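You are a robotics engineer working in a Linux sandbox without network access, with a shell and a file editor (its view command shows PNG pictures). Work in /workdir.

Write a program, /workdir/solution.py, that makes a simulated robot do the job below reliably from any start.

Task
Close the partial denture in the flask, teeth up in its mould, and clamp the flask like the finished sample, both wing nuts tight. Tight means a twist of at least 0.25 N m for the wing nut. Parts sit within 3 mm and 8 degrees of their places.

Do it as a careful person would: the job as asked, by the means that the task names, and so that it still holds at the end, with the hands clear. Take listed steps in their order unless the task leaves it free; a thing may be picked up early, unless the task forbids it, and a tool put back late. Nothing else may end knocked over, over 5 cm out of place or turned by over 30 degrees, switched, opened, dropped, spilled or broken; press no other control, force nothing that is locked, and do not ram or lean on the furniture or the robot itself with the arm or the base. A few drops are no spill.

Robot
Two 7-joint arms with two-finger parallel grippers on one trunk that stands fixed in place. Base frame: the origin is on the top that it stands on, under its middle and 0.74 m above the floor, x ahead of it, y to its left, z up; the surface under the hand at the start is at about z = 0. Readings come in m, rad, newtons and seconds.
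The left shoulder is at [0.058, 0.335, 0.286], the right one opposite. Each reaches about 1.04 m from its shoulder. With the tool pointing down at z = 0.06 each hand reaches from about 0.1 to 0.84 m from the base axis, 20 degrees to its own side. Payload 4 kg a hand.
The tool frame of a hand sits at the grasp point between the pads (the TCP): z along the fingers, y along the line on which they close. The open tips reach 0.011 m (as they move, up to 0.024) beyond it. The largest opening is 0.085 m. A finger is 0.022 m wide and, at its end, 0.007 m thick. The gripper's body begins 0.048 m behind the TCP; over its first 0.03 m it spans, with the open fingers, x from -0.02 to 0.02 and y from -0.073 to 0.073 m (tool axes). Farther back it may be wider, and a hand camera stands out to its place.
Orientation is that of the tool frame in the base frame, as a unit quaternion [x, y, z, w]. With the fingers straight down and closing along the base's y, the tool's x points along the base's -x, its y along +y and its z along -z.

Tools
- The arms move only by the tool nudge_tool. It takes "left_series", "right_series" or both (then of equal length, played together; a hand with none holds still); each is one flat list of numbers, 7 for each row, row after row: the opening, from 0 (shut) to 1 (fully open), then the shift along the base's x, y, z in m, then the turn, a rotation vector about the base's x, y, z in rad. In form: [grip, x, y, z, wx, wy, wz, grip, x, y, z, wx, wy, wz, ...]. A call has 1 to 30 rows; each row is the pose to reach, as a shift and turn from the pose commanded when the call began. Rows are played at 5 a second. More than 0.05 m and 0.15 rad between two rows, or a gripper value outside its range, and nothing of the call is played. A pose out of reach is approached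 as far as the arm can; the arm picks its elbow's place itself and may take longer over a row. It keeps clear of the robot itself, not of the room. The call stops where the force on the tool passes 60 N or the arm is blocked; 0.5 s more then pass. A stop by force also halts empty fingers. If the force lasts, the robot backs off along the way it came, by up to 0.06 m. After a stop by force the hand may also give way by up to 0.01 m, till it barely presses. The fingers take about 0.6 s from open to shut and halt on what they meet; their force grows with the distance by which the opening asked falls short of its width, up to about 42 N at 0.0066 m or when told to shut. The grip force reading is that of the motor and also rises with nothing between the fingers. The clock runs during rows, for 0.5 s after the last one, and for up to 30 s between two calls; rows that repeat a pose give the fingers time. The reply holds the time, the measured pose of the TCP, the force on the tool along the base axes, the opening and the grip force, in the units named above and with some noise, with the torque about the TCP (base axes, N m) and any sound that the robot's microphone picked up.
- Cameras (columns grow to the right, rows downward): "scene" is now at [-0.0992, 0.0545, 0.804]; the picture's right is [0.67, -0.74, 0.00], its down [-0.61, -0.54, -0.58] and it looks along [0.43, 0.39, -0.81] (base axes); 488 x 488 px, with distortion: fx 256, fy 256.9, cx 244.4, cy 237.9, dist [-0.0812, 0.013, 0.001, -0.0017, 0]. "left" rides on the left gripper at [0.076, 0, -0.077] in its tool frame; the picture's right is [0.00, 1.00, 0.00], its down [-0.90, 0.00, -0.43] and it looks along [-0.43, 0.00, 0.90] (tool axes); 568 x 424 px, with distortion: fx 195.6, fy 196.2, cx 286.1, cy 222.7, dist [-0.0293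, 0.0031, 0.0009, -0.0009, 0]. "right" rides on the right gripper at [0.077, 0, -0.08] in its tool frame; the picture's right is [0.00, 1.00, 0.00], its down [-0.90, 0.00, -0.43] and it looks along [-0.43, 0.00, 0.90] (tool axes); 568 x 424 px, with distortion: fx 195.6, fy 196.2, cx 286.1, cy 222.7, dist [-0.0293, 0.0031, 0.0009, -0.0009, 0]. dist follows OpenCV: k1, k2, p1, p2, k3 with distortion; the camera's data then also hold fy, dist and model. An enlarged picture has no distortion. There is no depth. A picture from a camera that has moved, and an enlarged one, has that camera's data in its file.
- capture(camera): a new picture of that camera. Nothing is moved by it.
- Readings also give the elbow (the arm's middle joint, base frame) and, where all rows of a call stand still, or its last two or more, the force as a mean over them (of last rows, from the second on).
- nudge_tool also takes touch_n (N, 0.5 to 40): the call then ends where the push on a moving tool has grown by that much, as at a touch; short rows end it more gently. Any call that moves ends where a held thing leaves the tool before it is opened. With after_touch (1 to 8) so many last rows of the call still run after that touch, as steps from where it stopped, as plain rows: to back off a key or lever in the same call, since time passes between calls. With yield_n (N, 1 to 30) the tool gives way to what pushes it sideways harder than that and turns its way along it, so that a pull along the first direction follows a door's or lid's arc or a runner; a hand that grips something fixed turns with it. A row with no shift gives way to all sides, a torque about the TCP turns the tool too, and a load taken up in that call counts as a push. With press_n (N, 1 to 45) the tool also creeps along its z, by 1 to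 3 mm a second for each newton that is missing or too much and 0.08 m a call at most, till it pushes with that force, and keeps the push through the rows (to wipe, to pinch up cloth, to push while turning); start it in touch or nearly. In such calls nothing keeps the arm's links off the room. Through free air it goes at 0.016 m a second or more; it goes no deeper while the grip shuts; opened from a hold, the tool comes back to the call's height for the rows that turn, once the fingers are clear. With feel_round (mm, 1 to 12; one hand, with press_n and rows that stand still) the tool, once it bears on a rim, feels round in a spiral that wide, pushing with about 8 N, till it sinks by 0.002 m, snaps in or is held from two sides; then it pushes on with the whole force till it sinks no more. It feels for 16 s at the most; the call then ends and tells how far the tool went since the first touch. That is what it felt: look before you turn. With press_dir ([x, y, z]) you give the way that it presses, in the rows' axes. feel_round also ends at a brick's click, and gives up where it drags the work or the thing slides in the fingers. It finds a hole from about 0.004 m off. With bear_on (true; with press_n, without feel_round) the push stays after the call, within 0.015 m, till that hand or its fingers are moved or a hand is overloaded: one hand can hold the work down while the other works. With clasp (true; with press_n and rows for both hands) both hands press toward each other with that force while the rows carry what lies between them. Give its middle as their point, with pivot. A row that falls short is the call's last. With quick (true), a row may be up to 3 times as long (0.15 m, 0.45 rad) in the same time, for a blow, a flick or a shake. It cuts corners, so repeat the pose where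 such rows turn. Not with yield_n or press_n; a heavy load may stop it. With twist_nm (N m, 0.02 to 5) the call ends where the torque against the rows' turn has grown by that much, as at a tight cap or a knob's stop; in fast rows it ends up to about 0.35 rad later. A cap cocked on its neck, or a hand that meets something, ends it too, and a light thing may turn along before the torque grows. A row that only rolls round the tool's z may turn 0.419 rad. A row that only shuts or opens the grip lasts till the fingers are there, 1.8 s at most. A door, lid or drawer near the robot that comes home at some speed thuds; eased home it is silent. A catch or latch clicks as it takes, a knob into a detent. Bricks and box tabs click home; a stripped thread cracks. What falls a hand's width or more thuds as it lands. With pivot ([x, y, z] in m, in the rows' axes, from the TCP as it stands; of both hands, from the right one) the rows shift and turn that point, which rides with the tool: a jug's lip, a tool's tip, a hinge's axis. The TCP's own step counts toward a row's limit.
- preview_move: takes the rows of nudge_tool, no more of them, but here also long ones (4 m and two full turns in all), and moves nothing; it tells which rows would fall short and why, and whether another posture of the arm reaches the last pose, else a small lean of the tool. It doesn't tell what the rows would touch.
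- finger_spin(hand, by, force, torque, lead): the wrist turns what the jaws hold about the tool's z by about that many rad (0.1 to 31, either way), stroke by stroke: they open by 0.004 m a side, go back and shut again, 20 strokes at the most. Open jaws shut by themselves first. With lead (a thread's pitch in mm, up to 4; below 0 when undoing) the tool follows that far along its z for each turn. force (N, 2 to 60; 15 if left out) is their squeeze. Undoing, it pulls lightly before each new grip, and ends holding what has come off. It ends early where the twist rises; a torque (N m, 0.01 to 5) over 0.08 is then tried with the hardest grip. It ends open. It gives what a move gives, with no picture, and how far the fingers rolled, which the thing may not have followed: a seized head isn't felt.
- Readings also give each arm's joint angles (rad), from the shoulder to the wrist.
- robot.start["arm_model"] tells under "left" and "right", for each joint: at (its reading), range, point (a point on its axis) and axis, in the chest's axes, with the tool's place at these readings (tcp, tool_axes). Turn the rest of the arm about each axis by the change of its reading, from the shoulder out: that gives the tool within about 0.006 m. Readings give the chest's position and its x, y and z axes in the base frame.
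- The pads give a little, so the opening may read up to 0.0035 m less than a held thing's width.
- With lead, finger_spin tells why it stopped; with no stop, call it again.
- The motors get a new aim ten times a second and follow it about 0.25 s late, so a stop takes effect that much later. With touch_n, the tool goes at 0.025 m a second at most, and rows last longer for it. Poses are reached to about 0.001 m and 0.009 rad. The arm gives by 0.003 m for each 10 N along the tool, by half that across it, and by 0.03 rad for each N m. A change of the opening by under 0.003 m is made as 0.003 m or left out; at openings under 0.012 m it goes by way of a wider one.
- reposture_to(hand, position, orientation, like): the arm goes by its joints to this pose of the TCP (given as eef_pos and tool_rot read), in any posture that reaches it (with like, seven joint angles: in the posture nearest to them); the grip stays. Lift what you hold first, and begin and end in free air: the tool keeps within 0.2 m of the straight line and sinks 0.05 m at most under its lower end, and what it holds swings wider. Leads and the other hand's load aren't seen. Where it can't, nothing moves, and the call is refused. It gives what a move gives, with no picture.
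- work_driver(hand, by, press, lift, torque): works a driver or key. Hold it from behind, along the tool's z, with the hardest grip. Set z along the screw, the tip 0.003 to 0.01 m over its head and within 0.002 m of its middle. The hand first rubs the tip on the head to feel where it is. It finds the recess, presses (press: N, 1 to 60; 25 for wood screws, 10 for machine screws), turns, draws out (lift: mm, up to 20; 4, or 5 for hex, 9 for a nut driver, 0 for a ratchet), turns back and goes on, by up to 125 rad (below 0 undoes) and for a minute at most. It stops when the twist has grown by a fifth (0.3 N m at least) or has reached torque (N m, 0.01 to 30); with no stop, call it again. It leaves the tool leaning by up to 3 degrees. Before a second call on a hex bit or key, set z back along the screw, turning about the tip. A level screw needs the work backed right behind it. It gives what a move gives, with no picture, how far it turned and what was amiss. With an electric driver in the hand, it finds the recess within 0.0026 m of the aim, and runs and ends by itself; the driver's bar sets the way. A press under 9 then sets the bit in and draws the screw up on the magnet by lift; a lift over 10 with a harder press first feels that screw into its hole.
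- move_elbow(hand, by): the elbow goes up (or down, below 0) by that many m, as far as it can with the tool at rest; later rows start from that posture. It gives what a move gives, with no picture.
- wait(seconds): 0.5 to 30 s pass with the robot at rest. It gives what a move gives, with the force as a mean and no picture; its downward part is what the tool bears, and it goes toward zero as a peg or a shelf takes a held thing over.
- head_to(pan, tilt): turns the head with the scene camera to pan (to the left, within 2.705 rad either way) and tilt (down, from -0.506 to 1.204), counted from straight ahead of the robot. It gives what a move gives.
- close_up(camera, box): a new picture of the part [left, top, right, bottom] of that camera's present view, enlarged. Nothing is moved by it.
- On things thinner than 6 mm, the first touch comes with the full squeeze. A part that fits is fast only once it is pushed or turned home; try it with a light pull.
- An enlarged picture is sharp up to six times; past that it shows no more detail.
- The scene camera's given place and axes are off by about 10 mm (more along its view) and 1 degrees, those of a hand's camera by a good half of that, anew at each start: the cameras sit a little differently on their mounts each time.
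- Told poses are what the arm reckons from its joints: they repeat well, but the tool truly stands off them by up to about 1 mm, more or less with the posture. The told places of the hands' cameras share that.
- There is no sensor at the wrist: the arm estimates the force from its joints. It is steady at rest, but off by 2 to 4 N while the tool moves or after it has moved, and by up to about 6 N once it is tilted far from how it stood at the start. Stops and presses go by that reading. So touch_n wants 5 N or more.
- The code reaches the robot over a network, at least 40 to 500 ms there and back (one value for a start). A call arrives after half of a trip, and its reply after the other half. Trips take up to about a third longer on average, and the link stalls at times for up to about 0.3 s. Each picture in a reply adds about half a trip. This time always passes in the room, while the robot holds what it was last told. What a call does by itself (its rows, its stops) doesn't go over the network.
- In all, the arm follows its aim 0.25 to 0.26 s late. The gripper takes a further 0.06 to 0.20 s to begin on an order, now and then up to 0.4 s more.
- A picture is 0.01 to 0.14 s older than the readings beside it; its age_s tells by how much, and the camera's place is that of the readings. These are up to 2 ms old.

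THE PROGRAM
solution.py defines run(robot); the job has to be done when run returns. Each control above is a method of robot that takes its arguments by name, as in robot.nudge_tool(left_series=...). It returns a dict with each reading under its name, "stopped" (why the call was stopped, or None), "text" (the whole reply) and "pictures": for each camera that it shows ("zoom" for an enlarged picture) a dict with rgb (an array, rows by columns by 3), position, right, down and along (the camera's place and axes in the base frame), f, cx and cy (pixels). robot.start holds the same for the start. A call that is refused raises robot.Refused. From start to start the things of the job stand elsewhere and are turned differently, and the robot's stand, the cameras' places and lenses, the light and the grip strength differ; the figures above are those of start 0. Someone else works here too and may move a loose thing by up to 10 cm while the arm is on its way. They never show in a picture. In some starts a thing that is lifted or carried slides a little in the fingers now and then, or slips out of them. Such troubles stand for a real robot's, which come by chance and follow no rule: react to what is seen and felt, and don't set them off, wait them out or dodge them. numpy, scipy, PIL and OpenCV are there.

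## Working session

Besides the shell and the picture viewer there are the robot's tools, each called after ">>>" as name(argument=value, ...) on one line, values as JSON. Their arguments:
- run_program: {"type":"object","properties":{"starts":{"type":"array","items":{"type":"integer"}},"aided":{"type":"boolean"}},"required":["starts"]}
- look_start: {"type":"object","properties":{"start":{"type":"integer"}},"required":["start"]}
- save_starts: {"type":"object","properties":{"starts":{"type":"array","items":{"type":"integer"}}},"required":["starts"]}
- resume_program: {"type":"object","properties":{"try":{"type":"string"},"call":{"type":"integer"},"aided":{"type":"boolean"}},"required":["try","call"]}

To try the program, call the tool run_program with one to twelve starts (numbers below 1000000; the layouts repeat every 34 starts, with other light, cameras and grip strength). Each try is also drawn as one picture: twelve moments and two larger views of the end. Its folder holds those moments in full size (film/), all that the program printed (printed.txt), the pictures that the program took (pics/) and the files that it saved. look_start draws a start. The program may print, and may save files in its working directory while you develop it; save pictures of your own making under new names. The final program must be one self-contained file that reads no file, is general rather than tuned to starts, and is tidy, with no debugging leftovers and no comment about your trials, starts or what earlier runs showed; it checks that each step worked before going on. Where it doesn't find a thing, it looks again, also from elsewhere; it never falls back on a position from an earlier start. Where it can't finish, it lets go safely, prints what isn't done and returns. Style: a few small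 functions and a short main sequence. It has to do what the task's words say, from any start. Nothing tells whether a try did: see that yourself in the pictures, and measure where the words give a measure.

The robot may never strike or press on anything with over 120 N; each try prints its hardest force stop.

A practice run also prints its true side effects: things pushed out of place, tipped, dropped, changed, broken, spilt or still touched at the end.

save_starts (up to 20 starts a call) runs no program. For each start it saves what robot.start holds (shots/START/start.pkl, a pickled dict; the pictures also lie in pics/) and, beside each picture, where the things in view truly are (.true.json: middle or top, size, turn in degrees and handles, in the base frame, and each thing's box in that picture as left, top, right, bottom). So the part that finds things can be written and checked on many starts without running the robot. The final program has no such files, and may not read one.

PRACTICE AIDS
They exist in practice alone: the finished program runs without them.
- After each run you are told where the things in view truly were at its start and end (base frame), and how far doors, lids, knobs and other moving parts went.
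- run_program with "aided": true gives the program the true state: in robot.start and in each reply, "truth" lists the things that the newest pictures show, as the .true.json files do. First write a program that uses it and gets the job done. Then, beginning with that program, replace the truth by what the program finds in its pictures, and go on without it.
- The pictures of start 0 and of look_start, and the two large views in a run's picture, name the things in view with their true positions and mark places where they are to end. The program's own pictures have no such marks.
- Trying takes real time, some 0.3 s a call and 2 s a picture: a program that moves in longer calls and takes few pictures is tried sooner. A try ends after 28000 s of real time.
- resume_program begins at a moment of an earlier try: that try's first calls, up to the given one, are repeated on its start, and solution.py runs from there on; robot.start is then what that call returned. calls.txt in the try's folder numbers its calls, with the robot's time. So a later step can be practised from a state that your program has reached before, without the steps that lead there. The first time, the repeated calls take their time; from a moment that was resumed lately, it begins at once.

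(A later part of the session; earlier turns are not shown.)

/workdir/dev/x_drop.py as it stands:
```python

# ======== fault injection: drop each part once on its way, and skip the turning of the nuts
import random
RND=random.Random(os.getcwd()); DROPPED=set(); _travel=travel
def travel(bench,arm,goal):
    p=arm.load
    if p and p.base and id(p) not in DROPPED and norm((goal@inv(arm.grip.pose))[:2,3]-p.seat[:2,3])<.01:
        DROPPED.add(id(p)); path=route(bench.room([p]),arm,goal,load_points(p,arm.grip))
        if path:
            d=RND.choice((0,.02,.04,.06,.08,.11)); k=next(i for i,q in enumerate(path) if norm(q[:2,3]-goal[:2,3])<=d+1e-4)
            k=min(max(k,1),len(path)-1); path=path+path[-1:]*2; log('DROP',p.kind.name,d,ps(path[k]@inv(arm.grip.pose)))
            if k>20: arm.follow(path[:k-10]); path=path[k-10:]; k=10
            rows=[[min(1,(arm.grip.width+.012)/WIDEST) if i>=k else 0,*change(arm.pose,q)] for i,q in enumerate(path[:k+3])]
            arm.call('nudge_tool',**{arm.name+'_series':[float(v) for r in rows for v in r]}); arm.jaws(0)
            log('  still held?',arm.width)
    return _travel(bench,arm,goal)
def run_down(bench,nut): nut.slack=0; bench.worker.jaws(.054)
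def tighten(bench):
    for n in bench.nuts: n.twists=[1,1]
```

```bash
cd /workdir && ls && wc -l src/*.py dev/tail.py dev/x_drop.py && cat build.sh && cat src/a_*.py src/b_*.py
```

```text
build.sh
dev
pics
runs
shots
solution.py
src
src_bak5
start0
  243 src/a_geometry.py
  182 src/b_vision.py
  191 src/c_arm.py
  368 src/d_scene.py
  303 src/e_plan.py
  408 src/f_job.py
  123 dev/tail.py
   19 dev/x_drop.py
 1837 total
#!/bin/sh
cd /workdir; cat src/[a-z]_*.py > solution.py
if [ "$1" != final ]; then cat dev/tail.py $2 >> solution.py; fi
python -c "import ast;ast.parse(open('/workdir/solution.py').read())" && wc -l solution.py
"""Closes the partial denture in its flask and clamps the flask with the bar and both wing nuts.

The parts are found with the hand cameras by fitting their known shapes to the edges in the
pictures. Poses are 4 x 4 matrices in the base frame; lengths are in m, shapes are drawn in mm.
"""
from contextlib import suppress
from dataclasses import dataclass, field
from functools import cache, lru_cache
from itertools import islice, product

import cv2
import numpy as np
from numpy.linalg import inv, norm
from scipy.ndimage import binary_fill_holes, maximum_filter1d
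from scipy.spatial.transform import Rotation as Rot


class Trouble(Exception):
    """A step did not work out; it may be tried again."""


# ---------------------------------------------------------------- poses

def frame(place=(0, 0, 0), turn=(0, 0, 0)):
    pose = np.eye(4)
    pose[:3, 3], pose[:3, :3] = place, Rot.from_rotvec(turn).as_matrix()
    return pose


def flat(x, y, yaw, z=0.0):
    return frame((x, y, z), (0, 0, yaw))


def down(place, yaw, lean=0.0):
    """The tool pointing down; a positive lean turns it about its closing line, camera uppermost."""
    return frame(place, (0, 0, yaw)) @ frame(turn=(0, np.pi + lean, 0))


def shifted(pose, step):
    return frame(step) @ pose


def raised(pose, height):
    return shifted(pose, (0, 0, height))


def apply(pose, points):
    return np.asarray(points) @ pose[:3, :3].T + pose[:3, 3]


def change(a, b):
    """The shift and the rotation vector, in base axes, that take pose a to pose b."""
    return np.r_[b[:3, 3] - a[:3, 3], Rot.from_matrix(b[:3, :3] @ a[:3, :3].T).as_rotvec()]


def changed(pose, by):
    return frame(pose[:3, 3] + by[:3], by[3:]) @ frame(-pose[:3, 3]) @ pose


def heading(pose):
    return np.arctan2(-pose[0, 1], pose[1, 1])


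def leaning(tool):
    return np.arctan2(tool[2, 0], -tool[2, 2])


def levelled(pose, height=0.0):
    return flat(*pose[:2, 3], heading(pose), height)


def upright(pose):
    return pose[2, 2] > 0.8


def wrap(angle):
    return (angle + np.pi) % (2 * np.pi) - np.pi


def unit(v):
    return v / np.maximum(norm(v, axis=-1, keepdims=True), 1e-12)


HALF_TURN = flat(0, 0, np.pi)


# ---------------------------------------------------------------- shapes

def rounded(corners, radius, steps=3):
    corners, t = np.array(corners, float), np.linspace(0, 1, steps + 1)[:, None]
    return np.vstack([b + radius * ((1 - t) ** 2 * unit(a - b) + t ** 2 * unit(c - b))
                      for a, b, c in zip(np.roll(corners, 1, 0), corners, np.roll(corners, -1, 0))])


def oblong(a, b, radius, narrow=None, steps=3):
    narrow = narrow or b
    return rounded([(a, -b), (a, b), (-a, narrow), (-a, -narrow)], radius, steps)


def circle(radius, x=0.0):
    t = np.arange(20) * np.pi / 10
    return np.c_[x + radius * np.cos(t), radius * np.sin(t)]


def loft(*levels, foot=False, top=False):
    """The faces that join outlines, each given with its height."""
    rings = [np.c_[outline, np.full(len(outline), z)] for outline, z in levels]
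    walls = [np.array([a[i - 1], a[i], b[i], b[i - 1]])
             for a, b in zip(rings, rings[1:]) for i in range(len(a))]
    return walls + [rings[0][::-1]] * foot + [rings[-1]] * top


def lathe(x, *profile, top=False):
    return loft(*[(circle(radius, x), z) for radius, z in profile], top=top)


def triangles(faces):
    return np.array([(f[0], f[i], f[i + 1]) for f in faces for i in range(1, len(f) - 1)]) / 1000


class Shape:
    """A mesh, with points along its edges and the normals of the two faces that meet there."""

    def __init__(self, faces, spacing):
        edges, rows = {}, []
        for face in faces:
            ahead = np.roll(face, -1, 0)
            normal = unit(np.cross(face, ahead).sum(0))
            for a, b in zip(face, ahead):
                edges.setdefault(frozenset((tuple(a.round(4)), tuple(b.round(4)))), [a, b]).append(normal)
        for a, b, *normals in edges.values():
            count = max(1, round(norm(b - a) / spacing))
            sharp = len(normals) == 1 or normals[0] @ normals[-1] < 0.8
            rows += [np.r_[(a + (b - a) * (i + 0.5) / count) / 1000, unit(b - a), normals[0], normals[-1], sharp]
                     for i in range(count)]
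        self.points, self.tangents, self.left, self.right, sharp = np.hsplit(np.array(rows), [3, 6, 9, 12])
        self.sharp, self.triangles = sharp[:, 0] > 0, triangles(faces)


def flask_wall(low, high):
    outer, inset = oblong(39, 28, 14), oblong(38, 27, 13.4)
    return (inset, low), (outer, low + 1), (outer, high - 1), (inset, high)


def clamp_faces():
    faces = loft((oblong(74, 40, 8.2), 0.3), (oblong(74, 40, 8.2), 11.7), top=True)
    faces += loft((oblong(44, 33, 2), 12), (oblong(44, 33, 2), 15.7), (oblong(41.7, 30.7, 0.3), 16),
                  (oblong(40, 29, 0.3), 14.6), (oblong(40, 29, 0.3), 12))
    for x in (-58, 58):
        faces += lathe(x, (3.6, 12), (3.6, 65)) + lathe(x, (4, 65), (4, 92.6), (3, 93.6), top=True)
    return faces


def mould_faces(*surround):
    hollow = oblong(18.6, 8.35, 2.5, 5.25)
    return loft(*surround, (oblong(19.4, 9.15, 3, 6.05), 22), (hollow, 20.9), (hollow, 17.8), top=True)


def lower_faces():
    faces = loft(*flask_wall(0, 22), (oblong(26, 21, 7), 22), foot=True) + mould_faces((oblong(25.99, 21, 7), 22))
    for x in (-32.5, 32.5):
        faces += lathe(x, (2.45, 22), (2.45, 30.6), (1.25, 32), top=True)
    return faces


def denture_faces():
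    gum = oblong(18.05, 7.65, 2.65, 4.65)
    faces = loft((gum, 0.3), (gum, 6), (oblong(16.8, 6.4, 2.15, 3.4), 7.2), foot=True, top=True)
    for x, a, b in ((-14, 3.3, 3.95), (-7, 3.3, 3.95), (1.8, 5.25, 4.9), (12.2, 5.25, 4.9)):
        tooth = oblong(a, b, 0.95 * min(a, b), steps=4)
        faces += loft(*[(k * tooth + (x, 0), z) for k, z in
                        ((0.94, 7.2), (1, 9.8), (0.97, 12.2), (0.84, 14.1), (0.6, 14.9), (0.2, 15.1))], top=True)
    return faces


def ring_faces():
    window, mouth = oblong(26, 21, 7), oblong(26.8, 21.8, 7.5)
    faces = loft((mouth, 0), *flask_wall(0, 24), (mouth, 24), (window, 23.2), (window, 0.8), (mouth, 0))
    return faces + [f for x in (-32.5, 32.5) for f in lathe(x, (3.8, 24), (2.7, 22.9))]


def lid_faces():
    plug = oblong(25, 20, 7)
    return loft((plug, 0), (plug, 6), foot=True) + loft(*flask_wall(6, 15), foot=True, top=True)


def bar_faces():
    faces = loft((oblong(71, 11, 6.4), 0.3), (oblong(71, 11, 6.4), 9.8), foot=True, top=True)
    return faces + [f for x in (-58, 58) for f in lathe(x, (5.1, 10), (4.4, 9.3))]


def nut_faces():
    faces = lathe(0, (7.9, 0), (8.5, 0.6), (8.5, 11.4), (7.9, 12), (5.2, 12), (4.3, 11.1), (4.3, 0.9), (5.2, 0), (7.9, 0))
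    rim = np.array([(8.3, 1.8), (15, 5), (20, 15), (18, 21), (12, 20), (7.6, 12)])
    side = np.array([(8.3, 2.7), (14.4, 5.6), (19.1, 15), (17.4, 20.1), (12.5, 19.3), (8.3, 11.6)])
    wing = loft((side, -1.7), (rim, -0.9), (rim, 0.9), (side, 1.7), foot=True, top=True)
    return faces + [f[:, [0, 2, 1]] * (s, -s, 1) for s in (1, -1) for f in wing]


def stack_faces(count):
    """The clamp with so many parts in their places."""
    layers = [(clamp_faces, 0, 0), (lower_faces, 0, 12), (denture_faces, 0, 30), (ring_faces, 0, 34),
              (lid_faces, 0, 52), (bar_faces, 0, 67), (nut_faces, -58, 77), (nut_faces, 58, 77)]
    return [face + (x, 0, z) for faces, x, z in layers[:count + 1] if faces is not denture_faces for face in faces()]


def fingertip(width):
    """How far the fingertips reach beyond the TCP at this opening."""
    return np.sqrt(0.0575 ** 2 - (width / 2 - 0.0055) ** 2) - 0.033


def finger_triangles(width):
    """Both fingers, a little enlarged, in the tool frame."""
    y, z = 500 * width, 1000 * fingertip(width)
    sections = ((20, 0, 36, z - 70), (20, 0, 24, z - 42), (12, -0.5, 16, z - 36), (12, -0.5, 8.5, z + 1))
    finger = loft(*[(np.array([(a, y + b), (a, y + c), (-a, y + c), (-a, y + b)]), h) for a, b, c, h in sections],
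                  foot=True, top=True)
    return triangles(finger + [f * (-1, -1, 1) for f in finger])


def pad_edges(width):
    """Points and tangents, in the tool frame, of the edges of both finger pads that the camera sees."""
    lines = [((10.9, y, -4.9), (10.9, y, -37.5)) for y in (0.05, 1.55, 6.65)]
    lines += [((10.9, y, -37.5), (-10.9, y, -37.5)) for y in (0, 1.5)]
    lines += [((-10.9, 0.05, -4.9), (-10.9, 0.05, -37.5)), ((6, 0.07, 0), (-6, 0.07, 0)),
              ((10.23, 0.07, -2.45), (10.23, 6.7, -2.45))]
    a, b = np.array(lines).transpose(1, 0, 2) / 1000
    points = (a + np.linspace(0.08, 0.92, 14)[:, None, None] * (b - a)).reshape(-1, 3)
    points, tangents = points + (0, width / 2, fingertip(width)), np.tile(unit(b - a), (14, 1))
    return np.vstack([points, points * (1, -1, 1)]), np.vstack([tangents, tangents * (1, -1, 1)])


@cache
def hand_points(width):
    """Points on the fingers, the gripper's body, its camera and the wrist, in the tool frame."""
    y, tip = 500 * width, 1000 * fingertip(width)
    finger = [(x, y + out, tip - back) for x, back in ((-6, 0), (6, 0), *product((-11, 11), (5, 15, 25, 35))) for out in (0, 8)]
    links = [(x, k * (y + out), tip - back) for x in (-20, -10, 0, 10, 20) for out, back in ((24, 42), (31, 58), (31, 78))
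             for k in (np.linspace(0, 1, 8) if back > 50 else (0.6, 0.8, 1))]
    body = [(*p, -back) for back in range(85, 360, 15) for p in circle(38 if back < 170 else 48)]
    camera = [(*(p + (81, 0)), -88 + 30 * np.sin(up)) for up in np.linspace(-1.4, 1.4, 9) for p in circle(30 * np.cos(up))]
    side = np.array(finger + links)
    return np.vstack([side, side * (1, -1, 1), body, camera]) / 1000


# ---------------------------------------------------------------- fitting shapes to pictures

class View:
    """An enlarged picture of a hand camera, with the pose and the opening of its hand."""

    def __init__(self, arm, picture):
        self.arm, self.tool, self.width = arm, arm.pose, arm.width
        self.f, self.centre = picture["f"], np.array([picture["cx"], picture["cy"]])
        axes = Rot.from_matrix(np.c_[picture["right"], picture["down"], picture["along"]])
        self.mount = inv(self.tool) @ frame(picture["position"], axes.as_rotvec())
        self.rgb, self.size = picture["rgb"], np.array(picture["rgb"].shape[1::-1])

    @property
    @lru_cache(maxsize=6)
    def image(self):
        return cv2.GaussianBlur(self.rgb.astype(np.float32), (0, 0), 0.8)

    @property
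    def camera(self):
        return self.tool @ changed(self.mount, self.arm.mount_error)

    def pixels(self, points):
        seen = apply(inv(self.camera), points)
        return self.centre + self.f * seen[..., :2] / np.maximum(seen[..., 2:], 1e-3)

    def shows(self, pixels, border=0):
        return ((pixels >= border) & (pixels <= self.size - 1 - border)).all(-1)

    def fingers(self):
        return apply(self.tool, finger_triangles(self.width))


def sample(image, pixels):
    return cv2.remap(image, pixels.astype(np.float32), None, cv2.INTER_LINEAR, borderMode=cv2.BORDER_REPLICATE)


def hidden(eye, points, mesh):
    """Which of the points the triangles hide from the eye."""
    a, b, c = (mesh - eye).transpose(1, 0, 2)
    normal = np.cross(b - a, c - a)
    offset = (normal * a).sum(1)
    a, b, c, normal, offset = (v[offset < 0] for v in (a, b, c, normal, offset))
    rays = unit(points - eye)
    i, j = np.nonzero((rays @ np.cross(a, b).T <= 0) & (rays @ np.cross(b, c).T <= 0) & (rays @ np.cross(c, a).T <= 0))
    result = np.zeros(len(points), bool)
    result[i[offset[j] / (rays[i] * normal[j]).sum(1) < norm(points[i] - eye, axis=1) - 0.0012]] = True
    return result


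def facing_edges(view, shape, pose):
    """Indices of the shape's edge points that show as edges in the view unless something hides them."""
    sight = unit(apply(inv(pose), view.camera[:3, 3]) - shape.points)
    left, right, along = (np.einsum("ij,ij->i", sight, v) for v in (shape.left, shape.right, shape.tangents))
    return np.nonzero((((left > 0) != (right > 0)) | (shape.sharp & (left > 0))) & (np.abs(along) < 0.95))[0]


def visible_edges(view, shape, pose, cover=(), most=1200):
    index = facing_edges(view, shape, pose)
    index = index[view.shows(view.pixels(apply(pose, shape.points[index])), 4)]
    index = index[::len(index) // most + 1]
    mesh = np.concatenate([apply(pose, shape.triangles), view.fingers(), *cover])
    return index[~hidden(view.camera[:3, 3], apply(pose, shape.points[index]), mesh)]


def edge_normals(view, points, tangents):
    pixels = view.pixels(points)
    return pixels, unit(view.pixels(points + 1e-4 * tangents) - pixels)[:, ::-1] * (1, -1)


def match_edges(view, points, tangents, reach):
    """Looks across each edge point for an edge in the picture: its normal, pixel and weight."""
    pixels, normals = edge_normals(view, points, tangents)
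    spread = max(0.9, reach * view.f / np.median(norm(points - view.camera[:3, 3], axis=1)))
    step = max(0.5, spread / 8)
    offsets = np.arange(-int(2.5 * spread / step) - 2, int(2.5 * spread / step) + 3) * step
    lines = pixels[:, None] + normals[:, None] * offsets[:, None]
    profile = sum(sample(view.image, lines + k * normals[:, None, ::-1] * (1, -1)) for k in (-1.5, 0, 1.5)) / 3
    slope = norm(profile[:, 2:] - profile[:, :-2], axis=2) / (2 * step * np.sqrt(profile[:, 1:-1].mean(2) / 100 + 0.2))
    a, b, c = slope[:, :-2], slope[:, 1:-1], slope[:, 2:]
    at = offsets[2:-2] + step * np.clip(0.5 * (a - c) / np.minimum(a - 2 * b + c, -1e-6), -0.5, 0.5)
    weight = ((b >= a) & (b > c)) * b ** 2 / (b ** 2 + 36) * np.exp(-0.5 * (at / spread) ** 2)
    best = np.arange(len(points)), weight.argmax(1)
    return normals, pixels + normals * at[best][:, None], weight[best]


def misfit(view, points, normals, targets):
    """How far the points lie off their matched edges (m), and the direction in which that grows."""
    camera = view.camera
    rays = np.c_[(targets - view.centre) / view.f, np.ones(len(targets))]
    across = unit(np.c_[normals, -(normals * rays[:, :2]).sum(1)]) @ camera[:3, :3].T
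    return ((points - camera[:3, 3]) * across).sum(1), across


@dataclass
class Fit:
    pose: np.ndarray
    score: float


def fit(view, shape, start, leeway, cover=(), axes=np.eye(4)):
    """Refines a pose; leeway is how far it may be off in shift and turn along the given axes."""
    prior = np.kron(np.eye(2), axes[:3, :3].T) / np.array(leeway)[:, None]
    pose = start
    for turn, reach in enumerate((1.5, 1, 0.7, 0.5, 0.35, 0.25, 0.2)):
        if turn % 3 == 0:
            index = visible_edges(view, shape, pose, cover)
        if len(index) < 25:
            return Fit(start, 0.0)
        points = apply(pose, shape.points[index])
        normals, targets, weights = match_edges(view, points, shape.tangents[index] @ pose[:3, :3].T, reach / 1000)
        off, across = misfit(view, points, normals, targets)
        trust = np.sqrt(weights * 100 / len(index)) / max(0.0002, reach / 2000)
        rows = np.vstack([np.c_[across, np.cross(points - pose[:3, 3], across)] * trust[:, None], prior])
        pose = changed(pose, np.linalg.lstsq(rows, np.r_[-off * trust, prior @ change(pose, start)], rcond=None)[0])
    return Fit(pose, weights.mean())


def slopes(image):
    """Each pixel's edge as a vector of twice its angle, and its squared strength against the brightness."""
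    gx, gy = (cv2.Sobel(image, cv2.CV_32F, *order) / 8 for order in ((1, 0), (0, 1)))
    xx, yy, xy = (gx * gx).sum(2), (gy * gy).sum(2), (gx * gy).sum(2)
    return np.dstack([xx - yy, 2 * xy]) / (xx + yy + 1e-6)[..., None], (xx + yy) / (image.mean(2) / 100 + 0.2)


def edge_field(view, blur):
    """The picture's edges as vectors of twice their angle, smoothed over so many pixels."""
    doubled, strength = slopes(cv2.GaussianBlur(view.image, (0, 0), max(0.3, blur / 2)))
    weight = strength / (strength + 30 / (1 + blur / 2) ** 2)
    return cv2.GaussianBlur(doubled * weight[..., None], (0, 0), max(0.5, blur / 2))


def agreement(view, edges, points, tangents, shifts):
    """For each shift of the edge points, how well they agree with the picture's edge field."""
    _, n = edge_normals(view, points, tangents)
    doubled = np.c_[n[:, 0] ** 2 - n[:, 1] ** 2, 2 * n[:, 0] * n[:, 1]]
    return (sample(edges, view.pixels(points + shifts[:, None])) * doubled).sum(2).mean(1)


def level_shifts(span, step):
    line = np.arange(-round(span / step), round(span / step) + 1) * step
    return np.array([(x, y, 0) for x in line for y in line])


def search(view, shape, starts, span, leeway, cover=(), axes=np.eye(4), keep=3):
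    """The best fit near any of the starts, each of which may be off by span on the level."""
    step = max(0.0008, span / 9)
    edges = edge_field(view, step * view.f / norm(starts[0][:3, 3] - view.camera[:3, 3]))
    shifts, found = level_shifts(span, step), []
    for start in starts:
        index = visible_edges(view, shape, start, cover, most=260)
        if len(index) >= 15:
            scores = agreement(view, edges, apply(start, shape.points[index]),
                               shape.tangents[index] @ start[:3, :3].T, shifts)
            found.append(Fit(shifted(start, shifts[scores.argmax()]), scores.max()))
    found.sort(key=lambda f: -f.score)
    fits = [fit(view, shape, f.pose, leeway, cover, axes) for f in found[:keep]]
    return max(fits, key=lambda f: f.score, default=Fit(starts[0], 0.0))


def find_mount(arm, views):
    """Works out how the camera truly sits on the hand, from pictures of the finger pads."""
    pads = [(view, apply(view.tool, points), tangents @ view.tool[:3, :3].T)
            for view in views for points, tangents in [pad_edges(view.width)]]
    view, points, tangents = pads[0]
    arm.mount_error, edges = np.zeros(6), edge_field(view, 5)
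    shifts = np.array([level_shifts(0.021, 0.001) + (0, 0, z) for z in np.arange(-9, 10) * 0.003])
    scores = [agreement(view, edges, points, tangents, -layer @ view.tool[:3, :3].T) for layer in shifts]
    arm.mount_error[:3] = shifts.reshape(-1, 3)[np.argmax(scores)]
    for reach in (1, 1, 0.7, 0.5, 0.4, 0.3, 0.2, 0.2, 0.15, 0.15):
        rows, gaps, found = [25 * np.eye(6)[3:]], [-25 * arm.mount_error[3:]], []
        for view, points, tangents in pads:
            normals, targets, weights = match_edges(view, points, tangents, reach / 1000)
            off, across = misfit(view, points, normals, targets)
            trust = 1000 * np.sqrt(weights / np.hypot(1, off / 0.0001))
            axes, lever = view.tool[:3, :3], points - view.camera[:3, 3]
            rows.append(trust[:, None] * np.c_[across @ axes, np.cross(lever, across) @ axes])
            gaps.append(off * trust)
            found.append(weights.mean())
        arm.mount_error += np.linalg.lstsq(np.vstack(rows), np.concatenate(gaps), rcond=None)[0]
    return np.mean(found)
```

```bash
cd /workdir && cat src/c_*.py
```

```text
# ---------------------------------------------------------------- the arms

UPPER_ARM, FOREARM, HAND = 0.421, 0.314, 0.309      # the hand reaches from the wrist's centre to the TCP
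WIDEST = 0.085


def between(a, b, step, swing):
    """Poses on the straight way from a to b, b included."""
    by = change(a, b)
    count = int(max(norm(by[:3]) / step, norm(by[3:]) / swing)) + 1
    return [changed(a, by * i / count) for i in range(1, count + 1)]


class Arm:
    def __init__(self, robot, name):
        self.robot, self.name, self.readings = robot, name, robot.start
        self.model = {key: np.array(value) for key, value in robot.start["arm_model"][name].items()}
        self.chest = frame(robot.start["chest position"])
        self.column = self.model["point"][0, :2]
        self.side = np.sign(self.column[1])
        self.opening, self.mount_error, self.calibrated = WIDEST, np.zeros(6), False
        self.load = self.grip = None

    def call(self, control, **arguments):
        try:
            reply = getattr(self.robot, control)(**arguments)
        except self.robot.Refused as refusal:
            raise Trouble(f"{control} was refused ({refusal})") from refusal
        if f"{self.name}_width" in reply:
            self.readings = reply
        return reply

    def read(self, what):
        return self.readings[f"{self.name}_{what}"]

    @property
    def pose(self):
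        return frame(self.read("eef_pos"), Rot.from_quat(self.read("tool_rot")).as_rotvec())

    @property
    def width(self):
        return self.read("width")

    @property
    def joints(self):
        return np.array(self.read("joint angles"))

    @property
    def twist(self):
        return self.wound(self.pose, self.joints)

    def wound(self, pose, joints):
        """The tool's twist, not wrapped but counted as the last joint counts."""
        near = -self.side * joints[6]
        return near + wrap(self.polar(pose)[3] - near)

    def series(self, steps):
        return {f"{self.name}_series": [float(v) for step in steps for v in (self.opening / WIDEST, *step)]}

    def nudge(self, steps, **options):
        """Plays one call's rows and tells whether it was stopped; raises Trouble if the load is lost."""
        stopped = self.call("nudge_tool", **self.series(steps), **options)["stopped"]
        if self.load and self.width < self.grip.width - 0.005:
            part, self.load = self.load, None
            part.pose, part.seen = self.pose @ inv(self.grip.pose), False
            raise Trouble(f"the {part.kind.name} slipped out of the fingers")
        return stopped

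    def play(self, poses, **options):
        start = self.pose
        for i in range(0, len(poses), 20):
            if self.nudge([change(start, pose) for pose in poses[i:i + 20]], **options):
                return True
            start = poses[i:i + 20][-1]
        return False

    def follow(self, poses, **options):
        """Goes through the poses, and raises Trouble unless it arrives."""
        stopped = self.play(poses + poses[-1:], **options)
        gap = change(self.pose, poses[-1])
        if stopped or norm(gap[:3]) > 0.005 or norm(gap[3:]) > 0.04:
            raise Trouble(f"the {self.name} hand was held up on its way")

    def move(self, goal, step=0.03, **options):
        self.follow(between(self.pose, goal, step, 0.12), **options)

    def settle(self, goal):
        for _ in range(2):
            gap = change(self.pose, goal)
            if norm(gap[:3]) > 0.0004 or norm(gap[3:]) > 0.008:
                self.move(goal)

    def sink(self, depth, touch=6, step=0.003):
        """Goes straight down, until it touches something at the latest."""
        return self.play(between(self.pose, raised(self.pose, -depth), step, 1), touch_n=touch)

    def roll(self, angle, rise=0.0, rest=0, **options):
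        """Turns the tool, which points down, about its own axis."""
        count = int(abs(angle) / 0.41) + 1
        shares = np.minimum(np.arange(1, count + rest + 1) / count, 1)
        return self.nudge(shares[:, None] * (0, 0, rise, 0, 0, angle), **options)

    def jaws(self, opening):
        self.opening = min(opening, WIDEST)
        self.nudge(np.zeros((2, 6)))

    def picture(self, box):
        return View(self, self.call("close_up", camera=self.name, box=[float(v) for v in box])["pictures"]["zoom"])

    def look(self, points, margin=12):
        """An enlarged picture of the place where these points are."""
        whole = self.robot.start["pictures"][self.name]
        axes = np.array([whole["right"], whole["down"], whole["along"]])
        then = frame(self.robot.start[f"{self.name}_eef_pos"],
                     Rot.from_quat(self.robot.start[f"{self.name}_tool_rot"]).as_rotvec())
        seen = (apply(then, apply(inv(self.pose), points) - self.mount_error[:3]) - whole["position"]) @ axes.T
        size = np.array(whole["rgb"].shape[1::-1])
        pixels = np.clip((whole["cx"], whole["cy"]) + whole["f"] * seen[:, :2] / np.maximum(seen[:, 2:], 0.01), 0, size)
        half = size * min(0.5, max(1 / 12, *((np.ptp(pixels, axis=0) / 2 + margin) / size)))
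        middle = np.clip((pixels.min(0) + pixels.max(0)) / 2, half, size - half)
        return self.picture(np.r_[middle - half, middle + half])

    def calibrate(self):
        views = []
        for opening in (0.05, 0.02):
            self.jaws(opening)
            views.append(self.look(apply(self.pose, pad_edges(opening)[0]), margin=30))
        self.jaws(WIDEST)
        self.calibrated = find_mount(self, views) > 0.5

    def polar(self, pose):
        """The wrist's radius and bearing about the column, the TCP's height, the tool's twist and lean."""
        x, y = apply(pose, (0, 0, -HAND))[:2] - self.column
        bearing = np.arctan2(y, x)
        return np.array([np.hypot(x, y), bearing, pose[2, 3], wrap(heading(pose) - bearing - np.pi), leaning(pose)])

    def pose_at(self, radius, bearing, height, twist, lean):
        turn = down((0, 0, 0), bearing + np.pi + twist, lean)
        x, y = self.column + radius * np.array([np.cos(bearing), np.sin(bearing)]) + HAND * turn[:2, 2]
        return shifted(turn, (x, y, height))

    def station(self, degrees, radius=0.35, twist=90):
        """A pose high over the table, for looking round or for waiting."""
        return self.pose_at(radius, self.side * np.radians(degrees), 0.33, self.side * np.radians(twist), 0)

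    def posture(self, pose):
        """The joint angles for this pose with the elbow at its highest."""
        x, y, z = apply(inv(self.chest) @ pose, (0, 0, -HAND)) - (*self.column, 0)
        reach, bearing = norm((x, y, z)), np.arctan2(y, x)
        upper, fore = (np.arccos(z / reach) + sign * np.arccos(min(1, (reach ** 2 + a ** 2 - b ** 2) / (2 * reach * a)))
                       for sign, a, b in ((-1, UPPER_ARM, FOREARM), (1, FOREARM, UPPER_ARM)))
        m = frame(turn=(0, -fore, 0)) @ flat(0, 0, -bearing) @ pose @ HALF_TURN
        return np.array([-self.side * bearing, upper, 0, fore - upper, self.side * np.arctan2(m[1, 2], m[0, 2]),
                         np.arccos(np.clip(m[2, 2], -1, 1)), self.side * np.arctan2(m[2, 1], -m[2, 0])])

    def foresee(self, joints, path):
        """Joint angles and elbow heights along a path, for the least motion of the joints."""
        model, result = self.model, []
        tool = frame(model["tcp"], Rot.from_matrix(model["tool_axes"].T).as_rotvec())
        for pose in path:
            for _ in range(2):
                turns = Rot.from_rotvec(model["axis"] * (joints - model["at"])[:, None]).as_matrix()
                link, points, axes = self.chest.copy(), np.zeros((7, 3)), np.zeros((7, 3))
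                for i, (turn, point) in enumerate(zip(turns, model["point"])):
                    points[i], axes[i] = apply(link, point), link[:3, :3] @ model["axis"][i]
                    link[:3] = np.c_[link[:3, :3] @ turn, apply(link, point - turn @ point)]
                jacobian = np.c_[np.cross(axes, (link @ tool)[:3, 3] - points), axes]
                joints = joints + jacobian @ np.linalg.solve(jacobian.T @ jacobian + 1e-4 * np.eye(6), change(link @ tool, pose))
            result.append(np.r_[joints, points[3, 2]])
        return np.array(result)

    def raise_elbow(self):
        """Brings the elbow back up if it has swung out to a side."""
        _, bearing, _, _, lean = self.polar(self.pose)
        if abs(lean) < 0.15 and abs((self.read("elbow")[:2] - self.column) @ (-np.sin(bearing), np.cos(bearing))) > 0.14:
            self.call("move_elbow", hand=self.name, by=0.3)

    def reaches(self, *paths):
        """Whether the arm can follow these paths one after the other."""
        steps = [np.zeros(6)]
        for pose in (path[i] for path in paths for i in np.unique(np.linspace(0, len(path) - 1, 15).astype(int))):
            step = change(self.pose, pose)
            axis = unit(step[3:])
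            step[3:] += 2 * np.pi * axis * round((steps[-1][3:] - step[3:]) @ axis / (2 * np.pi))
            steps.append(step)
        try:
            return "every row is in reach" in self.robot.preview_move(**self.series(steps[1:]))["text"]
        except self.robot.Refused:
            return False
```

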